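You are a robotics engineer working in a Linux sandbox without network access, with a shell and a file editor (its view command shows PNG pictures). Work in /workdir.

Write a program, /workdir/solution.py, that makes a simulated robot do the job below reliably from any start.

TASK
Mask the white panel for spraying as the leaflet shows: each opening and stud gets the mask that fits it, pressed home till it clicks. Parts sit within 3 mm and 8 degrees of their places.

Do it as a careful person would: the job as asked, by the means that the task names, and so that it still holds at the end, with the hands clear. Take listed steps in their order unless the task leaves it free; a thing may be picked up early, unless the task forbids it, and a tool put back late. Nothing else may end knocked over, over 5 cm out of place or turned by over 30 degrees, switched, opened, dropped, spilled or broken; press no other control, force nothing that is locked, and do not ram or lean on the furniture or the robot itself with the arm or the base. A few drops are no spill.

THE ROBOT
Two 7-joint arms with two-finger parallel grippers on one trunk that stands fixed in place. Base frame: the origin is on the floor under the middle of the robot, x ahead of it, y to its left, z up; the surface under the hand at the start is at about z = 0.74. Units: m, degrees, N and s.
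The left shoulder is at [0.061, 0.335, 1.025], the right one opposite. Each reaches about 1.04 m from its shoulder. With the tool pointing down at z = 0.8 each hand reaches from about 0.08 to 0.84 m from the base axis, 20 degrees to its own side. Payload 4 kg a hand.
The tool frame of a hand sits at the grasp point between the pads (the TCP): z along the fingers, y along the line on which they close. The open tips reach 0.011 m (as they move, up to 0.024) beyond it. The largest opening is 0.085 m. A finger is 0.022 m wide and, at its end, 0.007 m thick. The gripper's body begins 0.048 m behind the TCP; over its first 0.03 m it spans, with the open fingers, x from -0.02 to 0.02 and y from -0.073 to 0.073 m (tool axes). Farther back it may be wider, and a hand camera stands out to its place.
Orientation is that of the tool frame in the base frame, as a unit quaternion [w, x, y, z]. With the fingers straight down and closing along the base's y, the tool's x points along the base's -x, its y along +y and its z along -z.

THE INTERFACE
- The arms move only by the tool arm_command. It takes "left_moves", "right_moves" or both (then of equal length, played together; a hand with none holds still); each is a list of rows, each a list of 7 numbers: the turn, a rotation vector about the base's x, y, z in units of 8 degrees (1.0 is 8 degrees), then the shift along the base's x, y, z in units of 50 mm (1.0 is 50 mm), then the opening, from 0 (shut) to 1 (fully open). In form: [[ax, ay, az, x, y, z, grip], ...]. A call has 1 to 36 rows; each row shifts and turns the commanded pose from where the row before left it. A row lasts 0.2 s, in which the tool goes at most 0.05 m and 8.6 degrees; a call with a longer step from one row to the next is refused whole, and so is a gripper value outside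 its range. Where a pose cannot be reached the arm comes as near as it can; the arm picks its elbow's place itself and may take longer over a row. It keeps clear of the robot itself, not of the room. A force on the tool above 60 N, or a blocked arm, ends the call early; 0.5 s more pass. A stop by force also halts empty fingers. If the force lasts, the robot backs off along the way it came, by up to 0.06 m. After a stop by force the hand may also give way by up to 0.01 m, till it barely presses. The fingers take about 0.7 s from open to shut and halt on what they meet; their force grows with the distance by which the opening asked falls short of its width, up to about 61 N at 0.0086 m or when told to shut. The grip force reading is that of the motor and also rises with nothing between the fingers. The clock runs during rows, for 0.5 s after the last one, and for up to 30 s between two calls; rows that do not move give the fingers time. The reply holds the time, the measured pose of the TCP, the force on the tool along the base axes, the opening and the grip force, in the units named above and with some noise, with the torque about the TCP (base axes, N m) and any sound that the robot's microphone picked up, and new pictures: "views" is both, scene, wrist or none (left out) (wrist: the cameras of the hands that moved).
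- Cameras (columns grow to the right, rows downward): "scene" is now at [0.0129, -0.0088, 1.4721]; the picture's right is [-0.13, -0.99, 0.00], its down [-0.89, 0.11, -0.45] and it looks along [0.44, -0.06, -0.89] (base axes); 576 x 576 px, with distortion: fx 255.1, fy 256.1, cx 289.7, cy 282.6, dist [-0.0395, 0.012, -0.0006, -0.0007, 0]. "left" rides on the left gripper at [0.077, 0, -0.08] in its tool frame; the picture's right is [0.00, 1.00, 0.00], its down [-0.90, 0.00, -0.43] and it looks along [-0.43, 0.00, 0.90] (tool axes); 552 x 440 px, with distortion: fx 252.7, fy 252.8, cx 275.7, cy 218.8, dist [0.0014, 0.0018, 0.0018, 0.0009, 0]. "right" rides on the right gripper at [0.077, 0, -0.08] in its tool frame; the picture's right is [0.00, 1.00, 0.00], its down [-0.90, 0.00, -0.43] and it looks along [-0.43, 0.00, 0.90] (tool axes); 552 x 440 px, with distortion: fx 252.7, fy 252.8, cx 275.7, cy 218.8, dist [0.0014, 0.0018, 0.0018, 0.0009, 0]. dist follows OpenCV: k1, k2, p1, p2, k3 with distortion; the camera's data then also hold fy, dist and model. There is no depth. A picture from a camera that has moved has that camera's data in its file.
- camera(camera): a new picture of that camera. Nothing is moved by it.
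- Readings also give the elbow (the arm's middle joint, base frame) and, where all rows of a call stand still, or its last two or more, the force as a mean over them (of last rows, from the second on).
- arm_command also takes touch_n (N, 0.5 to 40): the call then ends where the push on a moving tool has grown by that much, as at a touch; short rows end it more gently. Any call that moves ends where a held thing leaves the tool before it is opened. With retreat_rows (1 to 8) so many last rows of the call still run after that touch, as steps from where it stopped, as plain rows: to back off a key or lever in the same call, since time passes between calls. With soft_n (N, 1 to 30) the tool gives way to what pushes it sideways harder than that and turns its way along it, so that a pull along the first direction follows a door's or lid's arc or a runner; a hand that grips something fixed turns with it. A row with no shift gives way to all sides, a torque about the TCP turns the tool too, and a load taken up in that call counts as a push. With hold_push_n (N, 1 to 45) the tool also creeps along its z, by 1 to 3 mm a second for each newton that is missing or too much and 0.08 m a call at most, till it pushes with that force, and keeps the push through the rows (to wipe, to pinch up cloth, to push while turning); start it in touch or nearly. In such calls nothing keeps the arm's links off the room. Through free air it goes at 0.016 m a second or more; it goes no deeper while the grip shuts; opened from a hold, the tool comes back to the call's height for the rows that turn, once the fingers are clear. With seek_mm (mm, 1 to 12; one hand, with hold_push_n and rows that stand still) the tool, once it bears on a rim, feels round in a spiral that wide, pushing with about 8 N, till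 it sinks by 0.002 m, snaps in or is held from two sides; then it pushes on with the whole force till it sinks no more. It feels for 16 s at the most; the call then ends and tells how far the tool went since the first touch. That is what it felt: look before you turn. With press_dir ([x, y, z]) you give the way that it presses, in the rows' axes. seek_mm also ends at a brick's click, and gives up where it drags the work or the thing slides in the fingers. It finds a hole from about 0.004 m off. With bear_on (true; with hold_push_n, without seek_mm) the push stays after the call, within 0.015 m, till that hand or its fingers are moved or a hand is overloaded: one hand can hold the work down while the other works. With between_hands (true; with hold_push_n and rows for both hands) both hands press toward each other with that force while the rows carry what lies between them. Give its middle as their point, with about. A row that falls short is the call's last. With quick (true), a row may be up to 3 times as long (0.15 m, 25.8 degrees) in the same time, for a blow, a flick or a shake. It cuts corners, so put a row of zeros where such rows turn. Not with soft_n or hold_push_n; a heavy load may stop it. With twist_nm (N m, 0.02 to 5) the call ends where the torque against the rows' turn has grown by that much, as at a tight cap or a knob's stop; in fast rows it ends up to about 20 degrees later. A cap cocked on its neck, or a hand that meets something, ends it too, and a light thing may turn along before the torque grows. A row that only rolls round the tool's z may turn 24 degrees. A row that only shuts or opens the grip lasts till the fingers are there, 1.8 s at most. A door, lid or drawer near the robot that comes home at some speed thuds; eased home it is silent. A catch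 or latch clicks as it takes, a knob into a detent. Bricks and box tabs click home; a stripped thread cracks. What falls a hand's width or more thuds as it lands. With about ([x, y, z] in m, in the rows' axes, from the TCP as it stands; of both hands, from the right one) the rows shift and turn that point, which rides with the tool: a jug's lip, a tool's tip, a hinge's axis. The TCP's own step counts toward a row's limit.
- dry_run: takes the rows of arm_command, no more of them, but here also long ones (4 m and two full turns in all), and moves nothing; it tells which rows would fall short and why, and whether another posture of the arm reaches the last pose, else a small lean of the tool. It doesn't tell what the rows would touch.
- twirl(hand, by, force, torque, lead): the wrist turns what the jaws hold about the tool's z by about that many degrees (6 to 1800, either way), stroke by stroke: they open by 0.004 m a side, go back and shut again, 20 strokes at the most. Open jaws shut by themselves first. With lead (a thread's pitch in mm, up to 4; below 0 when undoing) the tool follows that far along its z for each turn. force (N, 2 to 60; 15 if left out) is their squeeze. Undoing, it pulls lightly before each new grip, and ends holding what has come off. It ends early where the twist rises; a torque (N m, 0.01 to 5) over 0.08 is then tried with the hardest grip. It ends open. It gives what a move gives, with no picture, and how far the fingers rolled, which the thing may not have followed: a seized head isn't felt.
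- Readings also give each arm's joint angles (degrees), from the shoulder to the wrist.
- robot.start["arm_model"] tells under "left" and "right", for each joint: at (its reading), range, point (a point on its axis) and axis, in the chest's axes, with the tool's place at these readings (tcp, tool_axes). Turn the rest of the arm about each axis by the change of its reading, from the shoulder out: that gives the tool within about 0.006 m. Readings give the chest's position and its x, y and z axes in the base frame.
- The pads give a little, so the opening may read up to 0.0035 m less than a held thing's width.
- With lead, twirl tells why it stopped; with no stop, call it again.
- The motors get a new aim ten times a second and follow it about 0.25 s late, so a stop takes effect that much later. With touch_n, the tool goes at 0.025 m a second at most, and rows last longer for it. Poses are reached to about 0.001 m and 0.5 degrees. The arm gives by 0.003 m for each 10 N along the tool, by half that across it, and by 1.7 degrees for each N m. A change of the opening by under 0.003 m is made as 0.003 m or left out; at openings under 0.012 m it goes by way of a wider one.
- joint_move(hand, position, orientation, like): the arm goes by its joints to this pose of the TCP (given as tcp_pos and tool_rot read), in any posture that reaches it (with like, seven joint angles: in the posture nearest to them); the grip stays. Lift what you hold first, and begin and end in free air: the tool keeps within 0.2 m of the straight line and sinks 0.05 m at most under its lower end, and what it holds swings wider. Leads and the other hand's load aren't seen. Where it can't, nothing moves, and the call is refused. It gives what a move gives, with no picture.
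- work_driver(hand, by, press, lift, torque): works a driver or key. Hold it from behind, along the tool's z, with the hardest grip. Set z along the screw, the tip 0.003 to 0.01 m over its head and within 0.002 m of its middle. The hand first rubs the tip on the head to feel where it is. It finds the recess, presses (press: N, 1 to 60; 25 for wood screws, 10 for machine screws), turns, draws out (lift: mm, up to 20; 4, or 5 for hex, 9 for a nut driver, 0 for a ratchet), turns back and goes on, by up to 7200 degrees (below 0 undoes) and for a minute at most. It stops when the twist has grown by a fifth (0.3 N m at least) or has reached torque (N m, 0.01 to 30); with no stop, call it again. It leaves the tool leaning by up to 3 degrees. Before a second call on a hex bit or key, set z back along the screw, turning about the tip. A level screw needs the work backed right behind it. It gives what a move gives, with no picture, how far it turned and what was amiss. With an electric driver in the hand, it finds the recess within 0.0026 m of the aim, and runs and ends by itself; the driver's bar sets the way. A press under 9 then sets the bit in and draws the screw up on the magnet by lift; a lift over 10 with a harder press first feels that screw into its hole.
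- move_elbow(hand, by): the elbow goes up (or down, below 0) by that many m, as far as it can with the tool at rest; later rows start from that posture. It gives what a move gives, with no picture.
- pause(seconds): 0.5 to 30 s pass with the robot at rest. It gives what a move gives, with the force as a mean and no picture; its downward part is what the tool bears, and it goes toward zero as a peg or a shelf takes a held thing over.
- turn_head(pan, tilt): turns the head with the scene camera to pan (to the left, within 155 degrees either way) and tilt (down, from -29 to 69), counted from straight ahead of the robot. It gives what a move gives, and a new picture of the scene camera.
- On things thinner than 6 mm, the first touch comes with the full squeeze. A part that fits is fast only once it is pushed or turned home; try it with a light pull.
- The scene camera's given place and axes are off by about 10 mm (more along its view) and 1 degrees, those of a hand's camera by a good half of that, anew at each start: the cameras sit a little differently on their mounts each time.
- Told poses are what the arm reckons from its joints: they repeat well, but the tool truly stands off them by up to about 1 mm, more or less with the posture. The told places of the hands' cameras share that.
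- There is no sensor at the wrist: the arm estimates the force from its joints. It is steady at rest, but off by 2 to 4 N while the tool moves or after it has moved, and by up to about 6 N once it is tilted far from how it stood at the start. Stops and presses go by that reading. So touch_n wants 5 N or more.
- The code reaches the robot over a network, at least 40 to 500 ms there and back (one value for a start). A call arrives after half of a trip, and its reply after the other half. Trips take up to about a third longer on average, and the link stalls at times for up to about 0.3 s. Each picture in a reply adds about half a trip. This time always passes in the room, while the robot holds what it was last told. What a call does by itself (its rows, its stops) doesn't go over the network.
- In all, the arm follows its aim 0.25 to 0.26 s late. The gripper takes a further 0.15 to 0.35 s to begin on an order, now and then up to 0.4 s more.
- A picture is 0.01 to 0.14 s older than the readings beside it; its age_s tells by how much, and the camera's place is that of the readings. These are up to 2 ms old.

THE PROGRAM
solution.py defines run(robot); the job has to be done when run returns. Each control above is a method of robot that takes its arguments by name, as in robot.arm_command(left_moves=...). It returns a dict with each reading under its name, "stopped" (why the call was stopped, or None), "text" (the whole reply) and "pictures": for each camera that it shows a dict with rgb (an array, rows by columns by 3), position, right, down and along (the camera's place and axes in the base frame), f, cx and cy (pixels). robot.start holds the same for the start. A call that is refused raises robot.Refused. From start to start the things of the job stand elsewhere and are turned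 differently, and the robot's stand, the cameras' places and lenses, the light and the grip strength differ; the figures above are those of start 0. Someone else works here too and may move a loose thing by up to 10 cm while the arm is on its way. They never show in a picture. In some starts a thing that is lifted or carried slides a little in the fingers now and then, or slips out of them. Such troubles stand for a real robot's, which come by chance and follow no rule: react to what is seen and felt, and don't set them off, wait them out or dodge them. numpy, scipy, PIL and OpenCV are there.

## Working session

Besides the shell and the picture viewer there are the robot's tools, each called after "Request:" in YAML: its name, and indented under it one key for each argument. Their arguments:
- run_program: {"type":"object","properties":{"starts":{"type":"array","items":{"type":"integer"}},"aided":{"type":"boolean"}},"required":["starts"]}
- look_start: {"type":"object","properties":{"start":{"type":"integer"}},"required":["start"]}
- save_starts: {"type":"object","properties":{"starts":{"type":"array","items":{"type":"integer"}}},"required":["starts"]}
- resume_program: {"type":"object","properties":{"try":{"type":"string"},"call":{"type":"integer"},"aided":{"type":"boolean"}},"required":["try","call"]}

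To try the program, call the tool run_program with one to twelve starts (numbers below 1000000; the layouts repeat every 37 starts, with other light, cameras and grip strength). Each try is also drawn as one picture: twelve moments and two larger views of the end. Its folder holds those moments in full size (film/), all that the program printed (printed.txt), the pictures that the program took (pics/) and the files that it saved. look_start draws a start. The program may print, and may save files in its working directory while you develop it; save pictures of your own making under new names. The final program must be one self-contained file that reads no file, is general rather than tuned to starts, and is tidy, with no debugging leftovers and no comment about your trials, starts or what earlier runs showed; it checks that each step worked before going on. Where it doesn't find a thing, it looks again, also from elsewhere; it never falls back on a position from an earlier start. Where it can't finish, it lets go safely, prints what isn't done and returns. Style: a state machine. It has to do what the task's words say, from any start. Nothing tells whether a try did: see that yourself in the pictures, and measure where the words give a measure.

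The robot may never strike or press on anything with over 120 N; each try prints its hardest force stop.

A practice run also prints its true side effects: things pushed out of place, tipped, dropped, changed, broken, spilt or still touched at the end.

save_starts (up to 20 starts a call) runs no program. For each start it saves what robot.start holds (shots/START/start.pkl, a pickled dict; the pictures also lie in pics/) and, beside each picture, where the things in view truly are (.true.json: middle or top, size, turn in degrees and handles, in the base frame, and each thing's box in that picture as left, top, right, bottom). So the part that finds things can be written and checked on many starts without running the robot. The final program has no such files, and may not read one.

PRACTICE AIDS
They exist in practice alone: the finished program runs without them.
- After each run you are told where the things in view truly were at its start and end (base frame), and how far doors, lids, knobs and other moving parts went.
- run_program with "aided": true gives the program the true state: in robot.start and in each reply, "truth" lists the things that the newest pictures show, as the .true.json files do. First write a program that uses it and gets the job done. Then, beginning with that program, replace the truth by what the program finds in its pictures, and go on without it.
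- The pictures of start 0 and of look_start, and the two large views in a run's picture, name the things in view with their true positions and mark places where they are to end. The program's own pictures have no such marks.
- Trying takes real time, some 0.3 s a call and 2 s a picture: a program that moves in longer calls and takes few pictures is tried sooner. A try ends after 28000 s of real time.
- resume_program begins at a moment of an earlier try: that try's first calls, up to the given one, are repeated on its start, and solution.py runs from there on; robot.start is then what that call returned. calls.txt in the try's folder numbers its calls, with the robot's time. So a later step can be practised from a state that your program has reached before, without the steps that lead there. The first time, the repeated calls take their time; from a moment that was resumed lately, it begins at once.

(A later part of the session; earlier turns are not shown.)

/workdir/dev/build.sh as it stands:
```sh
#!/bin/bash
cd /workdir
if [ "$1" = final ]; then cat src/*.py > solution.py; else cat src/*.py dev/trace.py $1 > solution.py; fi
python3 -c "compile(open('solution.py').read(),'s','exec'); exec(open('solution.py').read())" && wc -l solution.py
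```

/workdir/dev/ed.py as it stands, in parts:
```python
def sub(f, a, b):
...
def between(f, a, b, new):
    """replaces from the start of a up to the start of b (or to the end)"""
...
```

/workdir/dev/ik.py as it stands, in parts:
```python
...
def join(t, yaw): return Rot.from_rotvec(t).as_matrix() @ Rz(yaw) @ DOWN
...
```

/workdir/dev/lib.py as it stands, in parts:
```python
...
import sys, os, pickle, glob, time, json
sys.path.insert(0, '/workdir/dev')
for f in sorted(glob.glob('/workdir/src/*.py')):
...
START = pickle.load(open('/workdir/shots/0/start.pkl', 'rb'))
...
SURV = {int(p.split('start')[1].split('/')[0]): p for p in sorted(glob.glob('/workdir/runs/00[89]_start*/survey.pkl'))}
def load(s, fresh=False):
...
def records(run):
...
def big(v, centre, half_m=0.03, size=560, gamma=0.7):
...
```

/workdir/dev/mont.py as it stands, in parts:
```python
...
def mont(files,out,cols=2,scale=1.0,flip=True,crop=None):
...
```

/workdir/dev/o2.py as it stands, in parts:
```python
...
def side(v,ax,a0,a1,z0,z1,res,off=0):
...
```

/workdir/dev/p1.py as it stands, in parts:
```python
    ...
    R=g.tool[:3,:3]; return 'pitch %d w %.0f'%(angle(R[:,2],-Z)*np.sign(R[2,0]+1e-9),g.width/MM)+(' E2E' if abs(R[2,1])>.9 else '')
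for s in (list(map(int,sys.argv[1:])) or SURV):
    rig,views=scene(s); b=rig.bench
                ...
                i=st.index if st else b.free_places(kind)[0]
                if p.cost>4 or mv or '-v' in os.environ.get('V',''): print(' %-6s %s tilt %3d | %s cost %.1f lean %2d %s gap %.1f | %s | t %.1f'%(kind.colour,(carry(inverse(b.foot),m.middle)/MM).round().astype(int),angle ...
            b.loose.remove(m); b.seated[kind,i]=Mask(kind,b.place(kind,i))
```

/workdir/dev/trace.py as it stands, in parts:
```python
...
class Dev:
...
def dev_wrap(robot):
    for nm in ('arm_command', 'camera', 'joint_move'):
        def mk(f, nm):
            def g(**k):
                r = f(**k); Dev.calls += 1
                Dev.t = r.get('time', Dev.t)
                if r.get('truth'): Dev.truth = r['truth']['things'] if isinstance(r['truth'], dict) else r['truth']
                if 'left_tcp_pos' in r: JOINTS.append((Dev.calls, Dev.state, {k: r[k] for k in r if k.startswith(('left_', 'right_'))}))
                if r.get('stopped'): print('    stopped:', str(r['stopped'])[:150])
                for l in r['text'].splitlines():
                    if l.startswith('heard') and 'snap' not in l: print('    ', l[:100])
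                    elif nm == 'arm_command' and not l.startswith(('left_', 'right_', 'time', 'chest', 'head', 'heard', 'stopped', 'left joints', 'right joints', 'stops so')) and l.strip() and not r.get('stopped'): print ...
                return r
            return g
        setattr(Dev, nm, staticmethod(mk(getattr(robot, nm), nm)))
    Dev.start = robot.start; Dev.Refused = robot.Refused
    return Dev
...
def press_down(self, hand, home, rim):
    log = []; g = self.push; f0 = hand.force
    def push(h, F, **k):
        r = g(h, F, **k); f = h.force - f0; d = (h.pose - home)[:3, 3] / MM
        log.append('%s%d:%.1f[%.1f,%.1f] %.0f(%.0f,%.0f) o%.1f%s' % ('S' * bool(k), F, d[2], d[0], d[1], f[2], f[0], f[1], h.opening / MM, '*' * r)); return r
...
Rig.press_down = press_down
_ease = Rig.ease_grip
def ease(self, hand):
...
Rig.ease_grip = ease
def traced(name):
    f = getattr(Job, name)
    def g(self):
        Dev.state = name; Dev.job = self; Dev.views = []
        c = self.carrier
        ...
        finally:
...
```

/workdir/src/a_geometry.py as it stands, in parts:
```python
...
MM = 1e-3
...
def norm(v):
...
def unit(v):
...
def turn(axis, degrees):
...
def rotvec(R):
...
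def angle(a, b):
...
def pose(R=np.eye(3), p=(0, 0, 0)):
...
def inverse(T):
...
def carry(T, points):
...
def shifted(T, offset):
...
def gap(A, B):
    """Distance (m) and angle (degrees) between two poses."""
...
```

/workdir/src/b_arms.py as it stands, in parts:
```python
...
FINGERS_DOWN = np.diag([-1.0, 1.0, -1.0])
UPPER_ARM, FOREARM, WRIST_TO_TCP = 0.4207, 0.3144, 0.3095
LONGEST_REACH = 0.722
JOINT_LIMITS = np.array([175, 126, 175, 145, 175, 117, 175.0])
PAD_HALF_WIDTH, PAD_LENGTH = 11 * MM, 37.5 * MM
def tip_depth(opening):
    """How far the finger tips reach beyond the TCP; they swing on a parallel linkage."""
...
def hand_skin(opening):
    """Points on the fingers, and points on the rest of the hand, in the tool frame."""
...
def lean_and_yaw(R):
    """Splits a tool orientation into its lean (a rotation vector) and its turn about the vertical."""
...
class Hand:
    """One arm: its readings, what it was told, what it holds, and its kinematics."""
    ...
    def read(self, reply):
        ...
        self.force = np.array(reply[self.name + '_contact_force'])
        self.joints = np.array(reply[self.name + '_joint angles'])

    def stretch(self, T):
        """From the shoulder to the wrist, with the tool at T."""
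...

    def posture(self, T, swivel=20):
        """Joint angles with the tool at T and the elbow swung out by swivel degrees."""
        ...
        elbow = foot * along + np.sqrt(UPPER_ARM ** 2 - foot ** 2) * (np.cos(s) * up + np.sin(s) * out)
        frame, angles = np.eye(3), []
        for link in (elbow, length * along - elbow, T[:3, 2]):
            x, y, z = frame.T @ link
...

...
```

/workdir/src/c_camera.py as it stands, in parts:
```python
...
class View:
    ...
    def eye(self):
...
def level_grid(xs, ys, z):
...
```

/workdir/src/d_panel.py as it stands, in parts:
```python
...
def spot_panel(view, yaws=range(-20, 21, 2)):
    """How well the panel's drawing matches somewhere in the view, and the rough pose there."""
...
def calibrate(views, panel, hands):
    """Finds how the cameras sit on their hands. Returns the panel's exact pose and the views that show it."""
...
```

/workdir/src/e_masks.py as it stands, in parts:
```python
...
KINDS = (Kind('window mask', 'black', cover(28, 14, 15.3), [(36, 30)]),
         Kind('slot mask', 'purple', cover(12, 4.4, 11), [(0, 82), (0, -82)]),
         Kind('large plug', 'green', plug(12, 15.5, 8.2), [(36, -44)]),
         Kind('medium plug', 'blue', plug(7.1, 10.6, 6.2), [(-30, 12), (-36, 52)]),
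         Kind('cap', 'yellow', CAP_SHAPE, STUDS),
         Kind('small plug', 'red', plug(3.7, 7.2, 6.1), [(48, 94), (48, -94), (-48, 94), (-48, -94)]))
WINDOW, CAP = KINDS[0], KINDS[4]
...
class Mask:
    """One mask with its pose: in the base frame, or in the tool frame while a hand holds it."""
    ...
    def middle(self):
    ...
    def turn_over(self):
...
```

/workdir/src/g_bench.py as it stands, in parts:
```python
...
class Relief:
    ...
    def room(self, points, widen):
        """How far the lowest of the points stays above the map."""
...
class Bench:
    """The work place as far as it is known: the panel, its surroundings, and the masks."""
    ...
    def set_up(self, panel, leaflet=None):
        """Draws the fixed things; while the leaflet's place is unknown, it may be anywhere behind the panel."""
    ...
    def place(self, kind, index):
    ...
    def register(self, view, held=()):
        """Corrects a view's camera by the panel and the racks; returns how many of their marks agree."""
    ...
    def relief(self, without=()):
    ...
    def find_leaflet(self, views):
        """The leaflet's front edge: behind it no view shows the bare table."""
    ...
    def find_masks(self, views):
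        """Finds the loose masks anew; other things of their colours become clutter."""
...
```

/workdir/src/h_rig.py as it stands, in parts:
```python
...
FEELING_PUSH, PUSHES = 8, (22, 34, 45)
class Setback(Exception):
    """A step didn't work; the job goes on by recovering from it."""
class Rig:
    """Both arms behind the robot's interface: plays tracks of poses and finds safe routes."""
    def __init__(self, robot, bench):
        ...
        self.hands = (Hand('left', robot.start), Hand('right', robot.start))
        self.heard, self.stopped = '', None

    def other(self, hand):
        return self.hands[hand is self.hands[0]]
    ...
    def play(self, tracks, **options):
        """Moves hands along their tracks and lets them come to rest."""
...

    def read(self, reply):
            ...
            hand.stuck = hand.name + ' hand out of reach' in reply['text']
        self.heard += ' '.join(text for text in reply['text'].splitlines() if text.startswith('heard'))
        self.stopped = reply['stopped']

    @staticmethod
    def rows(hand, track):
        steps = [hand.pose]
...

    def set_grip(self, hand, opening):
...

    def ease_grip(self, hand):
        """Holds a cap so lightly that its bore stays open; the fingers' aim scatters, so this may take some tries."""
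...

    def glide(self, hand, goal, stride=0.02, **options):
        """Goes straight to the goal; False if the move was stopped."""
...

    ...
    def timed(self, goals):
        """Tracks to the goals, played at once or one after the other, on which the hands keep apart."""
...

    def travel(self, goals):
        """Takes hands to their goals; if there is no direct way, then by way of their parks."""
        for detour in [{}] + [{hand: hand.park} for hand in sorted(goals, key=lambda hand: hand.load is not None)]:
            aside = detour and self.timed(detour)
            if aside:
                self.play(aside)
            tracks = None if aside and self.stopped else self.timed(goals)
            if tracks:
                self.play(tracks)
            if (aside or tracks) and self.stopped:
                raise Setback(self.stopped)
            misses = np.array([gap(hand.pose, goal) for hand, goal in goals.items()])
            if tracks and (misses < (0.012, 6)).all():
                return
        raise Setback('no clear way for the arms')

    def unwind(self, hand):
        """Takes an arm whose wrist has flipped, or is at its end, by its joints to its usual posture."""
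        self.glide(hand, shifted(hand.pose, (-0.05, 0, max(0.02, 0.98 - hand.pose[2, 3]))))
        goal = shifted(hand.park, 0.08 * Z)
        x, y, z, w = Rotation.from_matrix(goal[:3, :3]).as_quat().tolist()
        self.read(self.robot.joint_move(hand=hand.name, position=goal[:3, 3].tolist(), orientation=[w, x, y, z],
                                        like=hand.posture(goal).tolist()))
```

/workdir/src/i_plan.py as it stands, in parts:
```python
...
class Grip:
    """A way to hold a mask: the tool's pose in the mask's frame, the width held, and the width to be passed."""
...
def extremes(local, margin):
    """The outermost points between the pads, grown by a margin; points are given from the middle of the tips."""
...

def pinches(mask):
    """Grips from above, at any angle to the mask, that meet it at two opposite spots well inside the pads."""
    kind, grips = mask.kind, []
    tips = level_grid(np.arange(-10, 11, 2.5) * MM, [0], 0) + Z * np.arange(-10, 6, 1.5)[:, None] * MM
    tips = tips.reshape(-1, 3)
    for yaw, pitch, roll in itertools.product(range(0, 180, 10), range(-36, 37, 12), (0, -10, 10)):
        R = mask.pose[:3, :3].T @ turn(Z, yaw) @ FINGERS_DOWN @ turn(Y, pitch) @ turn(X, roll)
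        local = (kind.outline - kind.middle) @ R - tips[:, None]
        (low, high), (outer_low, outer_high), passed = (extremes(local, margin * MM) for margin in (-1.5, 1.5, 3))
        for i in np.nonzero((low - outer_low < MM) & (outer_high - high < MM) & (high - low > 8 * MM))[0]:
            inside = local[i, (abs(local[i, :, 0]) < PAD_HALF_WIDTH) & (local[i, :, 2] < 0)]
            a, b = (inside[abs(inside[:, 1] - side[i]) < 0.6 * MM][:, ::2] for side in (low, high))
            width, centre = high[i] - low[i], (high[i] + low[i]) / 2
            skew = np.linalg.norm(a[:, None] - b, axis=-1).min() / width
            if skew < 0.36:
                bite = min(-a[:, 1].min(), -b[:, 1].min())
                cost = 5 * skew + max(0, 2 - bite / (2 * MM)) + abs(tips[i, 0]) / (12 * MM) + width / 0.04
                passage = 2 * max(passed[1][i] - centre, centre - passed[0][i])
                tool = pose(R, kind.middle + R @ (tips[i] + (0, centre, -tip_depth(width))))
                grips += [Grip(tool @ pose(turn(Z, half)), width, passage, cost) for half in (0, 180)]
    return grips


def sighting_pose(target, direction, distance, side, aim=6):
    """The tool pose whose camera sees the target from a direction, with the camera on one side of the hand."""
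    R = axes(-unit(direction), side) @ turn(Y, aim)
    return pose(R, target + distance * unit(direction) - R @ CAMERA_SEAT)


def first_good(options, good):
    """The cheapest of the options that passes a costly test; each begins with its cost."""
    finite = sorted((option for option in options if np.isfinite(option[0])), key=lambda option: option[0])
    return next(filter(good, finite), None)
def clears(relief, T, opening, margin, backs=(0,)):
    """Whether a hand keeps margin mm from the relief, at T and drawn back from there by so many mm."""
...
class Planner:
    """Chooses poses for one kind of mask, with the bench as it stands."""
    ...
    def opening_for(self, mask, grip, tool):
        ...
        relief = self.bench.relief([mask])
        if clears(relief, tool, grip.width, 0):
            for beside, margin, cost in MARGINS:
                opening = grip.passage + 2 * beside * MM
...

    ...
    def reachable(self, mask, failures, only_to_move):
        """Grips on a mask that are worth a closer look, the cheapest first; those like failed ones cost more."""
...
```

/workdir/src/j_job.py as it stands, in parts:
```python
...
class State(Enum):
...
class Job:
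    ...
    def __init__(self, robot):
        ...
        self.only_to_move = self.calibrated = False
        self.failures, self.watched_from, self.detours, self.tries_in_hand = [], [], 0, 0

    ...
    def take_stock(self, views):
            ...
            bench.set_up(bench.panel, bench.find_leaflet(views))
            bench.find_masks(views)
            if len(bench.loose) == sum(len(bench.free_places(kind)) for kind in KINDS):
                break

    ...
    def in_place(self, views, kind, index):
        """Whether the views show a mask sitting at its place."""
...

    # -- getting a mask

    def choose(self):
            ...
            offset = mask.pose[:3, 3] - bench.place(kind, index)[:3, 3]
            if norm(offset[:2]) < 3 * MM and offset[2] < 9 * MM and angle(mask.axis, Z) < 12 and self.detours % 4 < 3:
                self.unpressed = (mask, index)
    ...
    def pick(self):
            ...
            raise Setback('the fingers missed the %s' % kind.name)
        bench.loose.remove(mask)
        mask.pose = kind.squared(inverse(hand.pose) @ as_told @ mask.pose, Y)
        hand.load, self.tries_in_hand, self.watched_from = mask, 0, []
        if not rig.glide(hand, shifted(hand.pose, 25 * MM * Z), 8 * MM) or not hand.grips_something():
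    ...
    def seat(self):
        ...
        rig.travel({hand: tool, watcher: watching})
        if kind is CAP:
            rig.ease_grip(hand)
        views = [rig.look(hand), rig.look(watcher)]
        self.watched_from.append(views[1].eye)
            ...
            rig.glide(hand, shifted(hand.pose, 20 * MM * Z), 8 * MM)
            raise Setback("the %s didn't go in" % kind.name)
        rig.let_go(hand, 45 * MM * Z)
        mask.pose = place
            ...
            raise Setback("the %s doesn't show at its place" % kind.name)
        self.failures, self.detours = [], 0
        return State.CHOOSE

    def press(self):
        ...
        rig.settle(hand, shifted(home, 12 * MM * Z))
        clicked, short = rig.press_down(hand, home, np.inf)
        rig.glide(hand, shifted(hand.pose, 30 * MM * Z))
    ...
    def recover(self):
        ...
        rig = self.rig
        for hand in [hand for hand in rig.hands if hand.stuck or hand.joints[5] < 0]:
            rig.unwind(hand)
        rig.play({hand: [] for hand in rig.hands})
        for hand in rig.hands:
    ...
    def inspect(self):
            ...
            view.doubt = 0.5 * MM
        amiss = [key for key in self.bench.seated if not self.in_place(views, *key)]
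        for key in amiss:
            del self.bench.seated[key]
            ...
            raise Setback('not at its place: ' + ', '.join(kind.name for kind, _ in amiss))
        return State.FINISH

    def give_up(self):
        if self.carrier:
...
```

```bash
cd /workdir; cat > /tmp/j2.py <<'EOF'
import sys; sys.path.insert(0,'dev')
from lib import *
np.set_printoptions(precision=0)
J=pickle.load(open(glob.glob(f'runs/{sys.argv[1]}*/joints.pkl')[0],'rb'))
h=Hand(sys.argv[2],START); last=None
for c,st,r in J:
    if int(sys.argv[3])<=c<=int(sys.argv[4]):
        h.read(r); m=h.posture(h.pose)
        best=min(range(-60,131,5),key=lambda s:abs((h.joints-h.posture(h.pose,s)+180)%360-180)[:4].sum())
        if last is None or abs(last-h.joints).max()>3: print(c,st,h.joints,m,'sw',best,h.pose[:3,3]*1000,'lean %.0f yaw %.0f'%(angle(h.pose[:3,2],-Z),np.degrees(lean_and_yaw(h.pose[:3,:3])[1])), np.array(r[h.name+'_elbow'])*1000)
        last=h.joints
EOF
python3 /tmp/j2.py 016_start7 left 68 136; python3 - <<'EOF'
import pickle,numpy as np
for s in (2,7):
    J=pickle.load(open(f'/workdir/runs/016_start{s}/joints.pkl','rb'))
    for n in ('left','right'):
        A=np.array([r[n+'_joint angles'] for c,st,r in J]); E=np.array([r[n+'_elbow'] for c,st,r in J])
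        print(s,n,A.min(0).round(),A.max(0).round(),E.min(0).round(2),E.max(0).round(2))
EOF
```

```text
69 survey [-63.  26. -70. 110.  27.  64. 112.] [-59.  19. -61. 111.  19.  61. 120.] sw 25 [400. 400. 961.] lean 0 yaw 50 [ 132.  492. 1407.]
71 pick [-11.  65. -32.  44.  27.  74.  45.] [ -9.  62. -22.  45.  18.  73.  48.] sw 30 [740. 330. 831.] lean 4 yaw 125 [ 430.  411. 1208.]
73 pick [-11.  66. -32.  46.  28.  71.  44.] [ -9.  64. -22.  47.  18.  69.  47.] sw 30 [741. 328. 801.] lean 4 yaw 125 [ 435.  412. 1196.]
76 pick [-11.  69. -31.  47.  28.  68.  43.] [ -8.  67. -22.  48.  19.  66.  47.] sw 30 [742. 326. 766.] lean 3 yaw 125 [ 443.  410. 1180.]
79 hand_over [-26.  69. -65. 100.  21.  25.  64.] [ -8.  49. -27. 102. -55.  36. 127.] sw 60 [525.  17. 848.] lean 50 yaw 90 [ 405.  511. 1183.]
89 hand_over [-34.  66. -70. 100.  19.  33.  66.] [-15.  45. -29. 102. -47.  43. 122.] sw 60 [524.  66. 889.] lean 50 yaw 90 [ 371.  552. 1202.]
90 seat [  88.   69.   33.   84. -125.  -46.   46.] [  58.   67.  -22.   83.   94.   82. -146.] sw -30 [ 523. -110.  812.] lean 66 yaw -165 [  80.  -63. 1173.]
105 pick [ -14.   71.  -79.   76. -102.  -72.  175.] [  3.  49. -26.  78.  26.  44.  22.] sw 70 [672. 129. 840.] lean 15 yaw 123 [ 442.  436. 1165.]
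106 pick [-15.  83. -99.  79. -86. -88. 175.] [  2.  47. -27.  80.  26.  43.  24.] sw 95 [663. 139. 843.] lean 15 yaw 121 [ 459.  453. 1081.]
110 recover [ -16.   70. -106.   79.  -97.  -98.  173.] [ -2.  33. -34.  80.  20.  57.  25.] sw 95 [612. 139. 980.] lean 15 yaw 121 [ 436.  450. 1171.]
111 recover [-66.  17. -68.  99.  16.  75. 124.] [-69.  15. -72. 101.  15.  75. 124.] sw 20 [ 400.  400. 1040.] lean 0 yaw 50 [  99.  440. 1429.]
114 survey [-32.  21. -73.  94.  32.  66. 128.] [-31.  16. -67.  95.  25.  64. 133.] sw 25 [ 498.  187. 1076.] lean 18 yaw 6 [ 179.  417. 1419.]
117 survey [-28.  41. -65.  86.  33.  67. 131.] [-16.  30. -37.  88.  12.  61. 148.] sw 40 [551. 214. 973.] lean 10 yaw 10 [ 296.  465. 1346.]
120 survey [-24.  45. -57.  60.  39.  74. 135.] [-14.  37. -30.  62.  16.  68. 147.] sw 40 [ 703.  306. 1043.] lean 18 yaw 21 [ 324.  457. 1327.]
123 survey [-34.  54. -51.  63.  13.  75.  85.] [-25.  47. -26.  64.  -7.  74.  98.] sw 40 [643. 326. 943.] lean 26 yaw 90 [ 336.  525. 1276.]
126 survey [-13.  37. -31.  76.   4.  72.   6.] [-14.  36. -32.  77.   4.  73.   6.] sw 20 [562. 220. 971.] lean 14 yaw 160 [ 300.  392. 1365.]
129 survey [-10.  44. -45.  97.  46.  24.  78.] [ -2.  39. -32.  98.  22.  20.  97.] sw 30 [622.  79. 880.] lean 30 yaw 45 [ 346.  385. 1329.]
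131 survey [-63.  26. -70. 110.  27.  63. 113.] [-59.  19. -60. 111.  18.  61. 121.] sw 25 [400. 401. 960.] lean 0 yaw 50 [ 132.  492. 1407.]
133 pick [  10.   54.    3.   61.  -15.   60. -111.] [  -2.   56.  -24.   61.   11.   60. -127.] sw -5 [701. 174. 839.] lean 12 yaw -70 [ 395.  276. 1273.]
136 pick [  11.   59.    3.   62.  -16.   54. -110.] [   0.   61.  -23.   62.   12.   54. -127.] sw 0 [705. 161. 776.] lean 12 yaw -70 [ 416.  266. 1239.]
2 left [ -67.   11. -111.   38. -103.   11. -138.] [ 83.  78.  59. 115. 102.  99. 169.] [ 0.11 -0.08  1.11] [0.45 0.66 1.44]
2 right [ -66.   12. -122.   54.  -60.   22. -160.] [ 58. 112.  32. 123. 100. 102. 156.] [ 0.12 -0.68  0.88] [ 0.48 -0.01  1.44]
7 left [ -67.    8. -106.   40. -125.  -98. -153.] [ 95.  89.  59. 122.  94.  94. 175.] [ 0.04 -0.06  1.04] [0.46 0.63 1.44]
7 right [ -67.   14. -112.   41.  -69.   24. -144.] [ 98.  90.  52. 115.  95. 101. 142.] [ 0.01 -0.66  1.03] [0.47 0.08 1.43]
```

```bash
cd /workdir; cat > /tmp/e.py <<'EOF'
import sys; sys.path.insert(0,'/workdir/dev')
from ed import *
between('h', "    def ease_grip(", "    def glide(", "")
sub('j', '''        if kind is CAP:
            rig.ease_grip(hand)
''', '')
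between('/workdir/dev/trace.py', "_ease = Rig.ease_grip", "def traced(name):", "")
sub('/workdir/dev/trace.py', "('arm_command', 'camera', 'joint_move')", "('arm_command', 'camera', 'joint_move', 'move_elbow')")
sub('/workdir/dev/trace.py', "                if r.get('stopped'): print(", "                if nm == 'joint_move': print('    JOINT_MOVE', k['hand'])\n                if r.get('stopped'): print(")
# posture
sub('b', '''        self.joints = np.array(reply[self.name + '_joint angles'])
''', '''        self.joints = np.array(reply[self.name + '_joint angles'])
        self.elbow = np.array(reply[self.name + '_elbow'])
''')
between('b', "    def posture(", "        frame, angles = np.eye(3), []", '''    def links(self, T):
        """The upper arm and the forearm with the tool at T and the elbow a little out from its highest place."""
        stretch = self.stretch(T)
        length = np.clip(norm(stretch), 0.15, UPPER_ARM + FOREARM - 1e-4)
        along = unit(stretch)
        up = unit(Z - along[2] * along)
        out = self.side * np.array([-along[1], along[0], 0]) / np.hypot(*along[:2])
        foot = (UPPER_ARM ** 2 - FOREARM ** 2 + length ** 2) / (2 * length)
        upper = foot * along + np.sqrt(UPPER_ARM ** 2 - foot ** 2) * (np.cos(SWIVEL) * up + np.sin(SWIVEL) * out)
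        return upper, length * along - upper

    def posture(self, T):
        """The usual joint angles with the tool at T."""
''')
sub('b', "for link in (elbow, length * along - elbow, T[:3, 2]):", "for link in (*self.links(T), T[:3, 2]):")
sub('b', "LONGEST_REACH = 0.722\n", "LONGEST_REACH, SWIVEL = 0.722, np.radians(20)\n")
between('h', "    def travel(", None, '''    def travel(self, goals):
        """Takes hands to their goals; if there is no direct way, then by way of their parks."""
        for detour in [{}] + [{hand: hand.park} for hand in sorted(goals, key=lambda hand: hand.load is not None)]:
            for hand in goals:
                self.straighten(hand)
            aside = detour and self.timed(detour)
            if aside:
                self.play(aside)
            tracks = None if aside and self.stopped else self.timed(goals)
            if tracks:
                self.play(tracks)
            if (aside or tracks) and self.stopped:
                raise Setback(self.stopped)
            misses = np.array([gap(hand.pose, goal) for hand, goal in goals.items()])
            if tracks and (misses < (0.012, 6)).all():
                return
        raise Setback('no clear way for the arms')

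    def straighten(self, hand):
        """Gives an arm its usual posture back if its elbow has sagged, its wrist has flipped or a joint is at its end."""
        sag = hand.shoulder[2] + hand.links(hand.pose)[0][2] - hand.elbow[2]
        if sag > 0.04 and hand.joints[5] > 0:
            self.read(self.robot.move_elbow(hand=hand.name, by=float(sag)))
        if hand.joints[5] < 0 or (abs(hand.joints) > JOINT_LIMITS - 1).any():
            self.glide(hand, shifted(hand.pose, (-0.05, 0, max(0.02, 0.98 - hand.pose[2, 3]))))
            goal = shifted(hand.park, 0.08 * Z)
            x, y, z, w = Rotation.from_matrix(goal[:3, :3]).as_quat().tolist()
            self.read(self.robot.joint_move(hand=hand.name, position=goal[:3, 3].tolist(), orientation=[w, x, y, z],
                                            like=hand.posture(goal).tolist()))
''')
sub('j', '''        for hand in [hand for hand in rig.hands if hand.stuck or hand.joints[5] < 0]:
            rig.unwind(hand)
''', '')
# pressing
between('h', "    def push(", "    @staticmethod\n    def apart", '''    def push(self, hand, force, way=-Z, **options):
        self.play({hand: [hand.pose] * 7}, hold_push_n=force, press_dir=way.tolist(), **options)

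    def press_down(self, hand, home, rim):
        """Presses towards a tool pose, ever harder until a click, then eases off.

        While the tool is more than rim above that pose, it only feels round for the way in.
        Returns whether it clicked, and how far above the pose the tool came to a halt.
        """
        def short():
            return hand.pose[2, 3] - home[2, 3]

        def under_way():
            return not self.clicked and -6 * MM < short() <= rim and hand.squeeze > 1.5

        # An arm that bears down gives way outwards, so it is sent a little inwards.
        way = unit(0.2 * unit((hand.shoulder - home[:3, 3]) * (1, 1, 0)) - Z)
        self.clicked = False
        self.push(hand, FEELING_PUSH)
        if not self.clicked and short() > rim:
            self.push(hand, FEELING_PUSH, seek_mm=4)
        if under_way() and hand.grip > 0:
            self.set_grip(hand, 0)
        for force in PUSHES:
            if under_way():
                self.push(hand, force, way)
        if under_way():
            self.glide(hand, shifted(hand.pose, 2.5 * MM * way))
        halt = short()
        self.push(hand, 3, way)
        return self.clicked, halt

''')
sub('h', "        self.heard, self.stopped = '', None\n\n    def other", "        self.clicked, self.stopped = False, None\n\n    def other")
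sub('h', "        self.heard, self.stopped = '', None\n", "")
sub('h', "        self.heard += ' '.join(text for text in reply['text'].splitlines() if text.startswith('heard'))\n",
 "        sounds = ' '.join(text for text in reply['text'].splitlines() if text.startswith('heard'))\n        self.clicked |= 'snap' in sounds or 'click' in sounds\n")
sub('/workdir/dev/trace.py', "    def push(h, F, **k):\n        r = g(h, F, **k);", "    def push(h, F, *a, **k):\n        g(h, F, *a, **k); r = self.clicked;")
EOF
python3 /tmp/e.py; cat >> dev/lib.py <<'EOF'
_scene = scene
RECS = {7: '012_start7', 9: '012_start9', 11: '012_start11', 12: '012_start12', 13: '012_start13', 17: '012_start17'}
def scene(s):
    if s in SURV: return _scene(s)
    R = records(RECS[s]); hands = {n: Hand(n, START) for n in ('left', 'right')}
    views = [v for r in R for v in r['views']]
    for v in views:
        h = hands[v.hand.name]; h.mount_error, h.white = v.hand.mount_error, v.hand.white; v.hand = h
    c = f'/tmp/scene{s}.pkl'; b = Bench()
    if os.path.exists(c):
        panel, lf, ms, cl = pickle.load(open(c, 'rb')); b.set_up(panel, lf); b.clutter = cl
        for k, T, sc, ho in ms: m = Mask(KINDS[k], T, sc); m.hollow = ho; b.loose.append(m)
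    else:
        own = R[0]['views']; keep = [v.local for v in views]
        for v in own: v.local = np.eye(4)
        panel, _ = calibrate(own, max((spot_panel(v) for v in own[:2]), key=lambda s: s[0])[1], list(hands.values())); b.set_up(panel)
        for v in views: b.register(v); v.doubt = 0.8 * MM
        lf = b.find_leaflet(views); b.set_up(panel, lf); b.find_masks(views)
        pickle.dump((panel, lf, [(KINDS.index(m.kind), m.pose, m.score, m.hollow) for m in b.loose], b.clutter), open(c, 'wb'))
    return Rig(FakeRobot, b), views
EOF
sed -i 's/or SURV):/or list(SURV)+list(RECS)):/; s/if p.cost>4 or mv or/if p.cost>4.5 or (mv and p.cost>2.5) or/' dev/p1.py; rm -f /tmp/scene*.pkl; (timeout 560 python3 dev/p1.py 0 1 2 3 4 5 6 7 8 > /tmp/pa.txt 2>&1 &  timeout 560 python3 dev/p1.py 9 10 11 12 13 14 15 16 17 > /tmp/pb.txt 2>&1; wait); cat /tmp/pa.txt /tmp/pb.txt | cut -c1-200
```

```text
== start 0 [ 0.624 -0.1  ] 13 clutter [[207, 373, 38], [-90, 463, 38], [-85, -410, 38], [-86, -491, 38]]
== start 1 [0.624 0.001] 13 clutter [[148, 374, 38], [-92, 465, 38], [-85, -409, 38], [-84, -488, 38]]
 blue   [ -91 -127   11] tilt 100 | r cost 5.0 lean 25 pitch -80 w 21 gap 2.5 | meet 0.4 z 0.10 taker pitch -9 w 13 | t 0.5 
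 red    [-88  99   8] tilt  91 | l cost 3.0 lean  9 pitch 82 w 25 E2E gap 4.0 | MOVE gripcost 2.4 | t 1.6 
== start 2 [ 0.575 -0.099] 13 clutter [[-91, 463, 38], [-85, -411, 38], [-86, -493, 38]]
== start 3 [0.574 0.05 ] 13 clutter [[-88, 463, 38], [-85, -410, 38], [-84, -490, 38]]
== start 4 [ 0.725 -0.05 ] 13 clutter [[-88, 463, 37], [-85, -411, 37], [-84, -489, 37]]
 blue   [ -87 -306   10] tilt 100 | r cost 4.6 lean 25 pitch -80 w 21 gap 4.0 | meet 1.0 z 0.10 taker pitch -9 w 13 | t 0.4 
== start 5 [0.575 0.001] 13 clutter [[-90, 464, 38], [-85, -411, 38], [-84, -490, 38]]
 red    [ 91 206   7] tilt  91 | l cost 2.7 lean  0 pitch 91 w 33 gap 4.0 | MOVE gripcost 2.7 | t 0.8 
== start 6 [0.575 0.   ] 13 clutter [[151, 373, 34], [-92, 464, 38], [-85, -411, 38], [-84, -488, 38]]
== start 7 [ 0.625 -0.001] 13 clutter [[-90, 464, 38], [-86, -410, 38], [-86, -490, 38]]
NO PICK cap [(array([90., 41.,  7.]), 90)]
== start 8 [0.625 0.   ] 13 clutter [[189, 374, 37], [-90, 465, 37], [-85, -411, 37], [-85, -490, 37]]
== start 9 [ 0.575 -0.05 ] 13 clutter [[-90, 463, 37], [-85, -411, 37], [-86, -490, 37]]
== start 10 [ 0.575 -0.1  ] 13 clutter [[223, 374, 35], [-93, 464, 38], [-85, -411, 38], [-95, -517, 17], [-91, -487, 20], [-84, -474, 12], [-93, -503, 13], [-74, -483, 11]]
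== start 11 [ 0.625 -0.   ] 13 clutter [[119, 374, 38], [-89, 465, 38], [-85, -411, 38], [-84, -490, 38]]
 blue   [ -95 -112   10] tilt 100 | r cost 6.7 lean 25 pitch -80 w 21 gap 1.5 | meet 0.4 z 0.10 taker pitch -9 w 13 | t 0.6 
== start 12 [0.625 0.1  ] 12 clutter [[-88, 463, 37], [-85, -411, 37], [-84, -488, 37]]
none small plug
== start 13 [ 0.575 -0.05 ] 13 clutter [[-90, 464, 38], [-85, -411, 38], [-85, -490, 38]]
== start 14 [ 0.624 -0.1  ] 13 clutter [[-91, 465, 37], [-85, -410, 37], [-83, -483, 36]]
== start 15 [ 0.676 -0.1  ] 13 clutter [[-93, 464, 37], [-86, -411, 37], [-86, -491, 37]]
 blue   [96 58  9] tilt 100 | r cost 3.2 lean 15 pitch 115 w 18 gap 2.5 | MOVE gripcost 1.6 | t 1.0 
== start 16 [ 0.726 -0.   ] 13 clutter [[-87, 465, 37], [-85, -411, 37], [-85, -488, 37]]
== start 17 [0.576 0.1  ] 13 clutter [[-91, 462, 37], [-85, -411, 37], [-86, -494, 37]]
```

```bash
cd /workdir; cat > /tmp/d7.py <<'EOF'
import sys; sys.path.insert(0,'dev')
from lib import *
for s in list(SURV)+list(RECS):
    rig,views=scene(s); b=rig.bench
    L=inverse(b.foot)@b.leaflets[-1]; print(s,(L[:2,3]/MM).round(),np.degrees(rotvec(L[:3,:3])[2]).round(1),[ (m.kind.colour[0],*(carry(inverse(b.foot),m.middle)[:2]/MM).round().astype(int).tolist()) for m in b.loose if 70<carry(inverse(b.foot),m.middle)[0]/MM and abs(carry(inverse(b.foot),m.middle)[1]-L[1,3])<0.23])
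rig,views=scene(7); b=rig.bench
m=[m for m in b.loose if m.kind is CAP and m.middle[0]>0.7][0]
print(m.axis)
G=pinches(m); print(len(G))
P=Planner(rig,CAP)
opts=P.reachable(m,[],True); print(len(opts))
for g in G:
    T=m.pose@g.tool
    if abs(T[0,1])<0.2 and T[0,0]<0 and abs(T[2,1])<0.05 and abs(T[0,2])<0.3:
        f,bd=hand_skin(g.passage+3*MM); r=b.relief([m])
        print('%.1f'%g.cost,(carry(inverse(b.foot),T[:3,3]+T[:3,2]*tip_depth(g.width))/MM).round(),T[0,1].round(2),T[0,2].round(2),round(g.width/MM),round(r.room(carry(T,f),1)/MM,1),round(r.room(carry(T,bd),5)/MM,1))
ims=[big(v,m.middle,0.06,400)[0] for v in sorted(views,key=lambda v:norm(v.eye-m.middle))[:4]]
mont(ims,'/tmp/m.png',4,1,flip=False)
EOF
python3 /tmp/d7.py | head -60
```

```text
0 [104.  64.] -4.5 []
4 [114.   0.] 0.0 []
1 [100.  76.] -3.0 []
10 [114.   0.] 0.0 [('y', 100, -202)]
14 [114.   0.] 0.0 [('b', 81, -162)]
15 [114.   0.] 0.0 [('b', 96, 58)]
16 [98. 20.] -1.0 []
2 [120. -46.] 0.0 []
3 [112.  10.] -1.0 []
5 [114.   0.] 0.0 [('r', 91, 206)]
6 [114.   0.] 0.0 [('g', 78, -157), ('b', 85, -69)]
8 [102. -16.] 0.0 []
7 [114.   0.] 0.0 [('p', 82, 156), ('y', 90, 41)]
9 [108. -18.] 0.0 []
11 [ 98. -24.] 1.0 []
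12 [116.   8.] -0.5 []
13 [116.  66.] 1.5 []
17 [106. -42.] 2.5 []
[ 0.9164  0.4003 -0.    ]
16964
678
```

View /tmp/m.png

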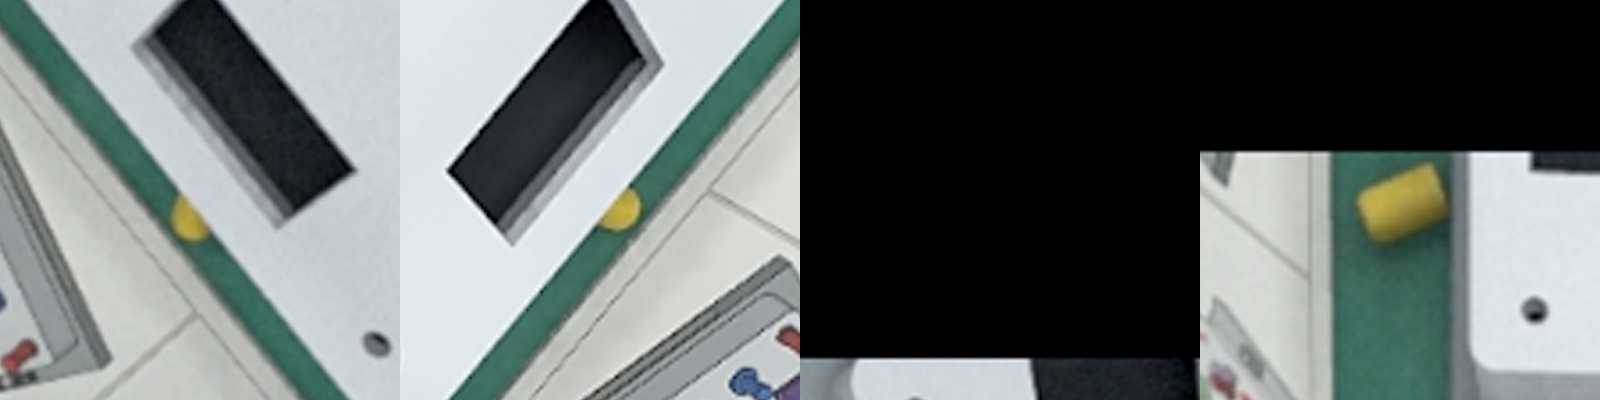

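```bash
cd /workdir; cat > /tmp/e.py <<'EOF'
import sys; sys.path.insert(0,'/workdir/dev')
from ed import *
between('i', "def pinches(mask):", "def sighting_pose(", '''def pinches(mask):
    """Grips from above at any angle to the mask.

    The good ones meet it at two opposite spots well inside the pads; with the others the closing fingers turn it.
    """
    kind, grips = mask.kind, []
    tips = level_grid(np.arange(-10, 11, 2.5) * MM, [0], 0) + Z * np.arange(-10, 6, 1.5)[:, None] * MM
    tips = tips.reshape(-1, 3)
    around_middle = (abs(tips[:, 0]) < 6 * MM) & (tips[:, 2] > 1.5 * MM)
    for yaw, pitch, roll in itertools.product(range(0, 180, 10), range(-36, 37, 12), (0, -10, 10)):
        R = mask.pose[:3, :3].T @ turn(Z, yaw) @ FINGERS_DOWN @ turn(Y, pitch) @ turn(X, roll)
        local = (kind.outline - kind.middle) @ R - tips[:, None]
        (low, high), (outer_low, outer_high), passed = (extremes(local, margin * MM) for margin in (-1.5, 1.5, 3))
        inside_pads = (low - outer_low < MM) & (outer_high - high < MM) & (high - low > 8 * MM)
        for i in np.nonzero(inside_pads | around_middle)[0]:
            width, centre = high[i] - low[i], (high[i] + low[i]) / 2
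            cost = 5 + abs(tips[i, 0]) / (4 * MM) + width / 0.01 if around_middle[i] else np.inf
            if inside_pads[i]:
                inside = local[i, (abs(local[i, :, 0]) < PAD_HALF_WIDTH) & (local[i, :, 2] < 0)]
                a, b = (inside[abs(inside[:, 1] - side[i]) < 0.6 * MM][:, ::2] for side in (low, high))
                skew = np.linalg.norm(a[:, None] - b, axis=-1).min() / width
                if skew < 0.36:
                    bite = min(-a[:, 1].min(), -b[:, 1].min())
                    cost = 5 * skew + max(0, 2 - bite / (2 * MM)) + abs(tips[i, 0]) / (12 * MM) + width / 0.04
            if np.isfinite(cost):
                passage = 2 * max(passed[1][i] - centre, centre - passed[0][i])
                tool = pose(R, kind.middle + R @ (tips[i] + (0, centre, -tip_depth(width))))
                grips += [Grip(tool @ pose(turn(Z, half)), width, passage, cost) for half in (0, 180)]
    return grips


''')
sub('i', "        if clears(relief, tool, grip.width, 0):\n", '''        swept = carry(tool, level_grid(np.linspace(-9, 9, 5) * MM, np.linspace(-0.5, 0.5, 9) * grip.width, tip_depth(grip.width)))
        if relief.room(swept, 0) > 0 and clears(relief, tool, grip.width, 0):
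''')
sub('j', "        self.failures, self.watched_from, self.detours, self.tries_in_hand = [], [], 0, 0", "        self.failures, self.watched_from = [], []\n        self.detours = self.tries_in_hand = self.vain_presses = 0")
sub('j', "and angle(mask.axis, Z) < 12 and self.detours % 4 < 3:", "and angle(mask.axis, Z) < 12 and self.vain_presses < 2:")
sub('j', "            bench.find_masks(views)\n", "            self.strike_off(views)\n            bench.find_masks(views)\n")
sub('j', "    # -- getting a mask\n", '''    def strike_off(self, views):
        """Forgets, and returns, the seated masks that the views don't show at their places."""
        amiss = [key for key in self.bench.seated if not self.in_place(views, *key)]
        return [self.bench.seated.pop(key) for key in amiss]

    # -- getting a mask
''')
between('j', "        amiss = [key for key in self.bench.seated if not self.in_place(views, *key)]\n        for key in amiss:", "        return State.FINISH\n\n    def give_up", '''        amiss = self.strike_off(views)
        if amiss:
            raise Setback('not at its place: ' + ', '.join(mask.kind.name for mask in amiss))
''')
sub('j', '''8 * MM)
            raise Setback("the %s didn't go in" % kind.name)''', '''8 * MM)
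            if kind is CAP:
                mask.hollow = min(mask.hollow, 1.5) - 1
                if mask.hollow < 0:
                    mask.turn_over()
            raise Setback("the %s didn't go in" % kind.name)''')
sub('j', "        self.failures, self.detours = [], 0\n", "        self.failures, self.detours, self.vain_presses = [], 0, 0\n")
between('j', "        clicked, short = rig.press_down(hand, home, np.inf)", "        bench.loose.remove(mask)\n        mask.pose = bench.place", '''        clicked, _ = rig.press_down(hand, home, np.inf)
        rig.glide(hand, shifted(hand.pose, 30 * MM * Z))
        self.vain_presses = 0 if clicked else self.vain_presses + 1
        if not clicked:
            raise Setback("the %s doesn't click home" % mask.kind.name)
''')
sub('h', "and -6 * MM < short() <= rim and hand.squeeze > 1.5", "and -6 * MM < short() <= rim")
sub('j', "        hand.load, self.tries_in_hand, self.watched_from = mask, 0, []", "        hand.load, self.watched_from, self.tries_in_hand, self.vain_presses = mask, [], 0, 0")
EOF
python3 /tmp/e.py; python3 dev/p1.py 7 1 15; dev/build.sh
```

```text
== start 7 [ 0.625 -0.001] 13 clutter [[-90, 464, 38], [-86, -410, 38], [-86, -490, 38]]
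 yellow [90 41  7] tilt  90 | l cost 9.1 lean 10 pitch -86 w 20 gap 2.5 | MOVE gripcost 7.0 | t 1.1 0.3
== start 1 [0.624 0.001] 13 clutter [[148, 374, 38], [-92, 465, 38], [-85, -409, 38], [-84, -488, 38]]
 blue   [ -91 -127   11] tilt 100 | r cost 5.0 lean 25 pitch -80 w 21 gap 2.5 | meet 0.4 z 0.10 taker pitch -9 w 13 | t 0.4 
 red    [-88  99   8] tilt  91 | l cost 3.0 lean  9 pitch 82 w 25 E2E gap 4.0 | MOVE gripcost 2.4 | t 1.8 
== start 15 [ 0.676 -0.1  ] 13 clutter [[-93, 464, 37], [-86, -411, 37], [-86, -491, 37]]
 blue   [96 58  9] tilt 100 | r cost 3.2 lean 15 pitch 115 w 18 gap 2.5 | MOVE gripcost 1.6 | t 1.1 
2213 solution.py
```

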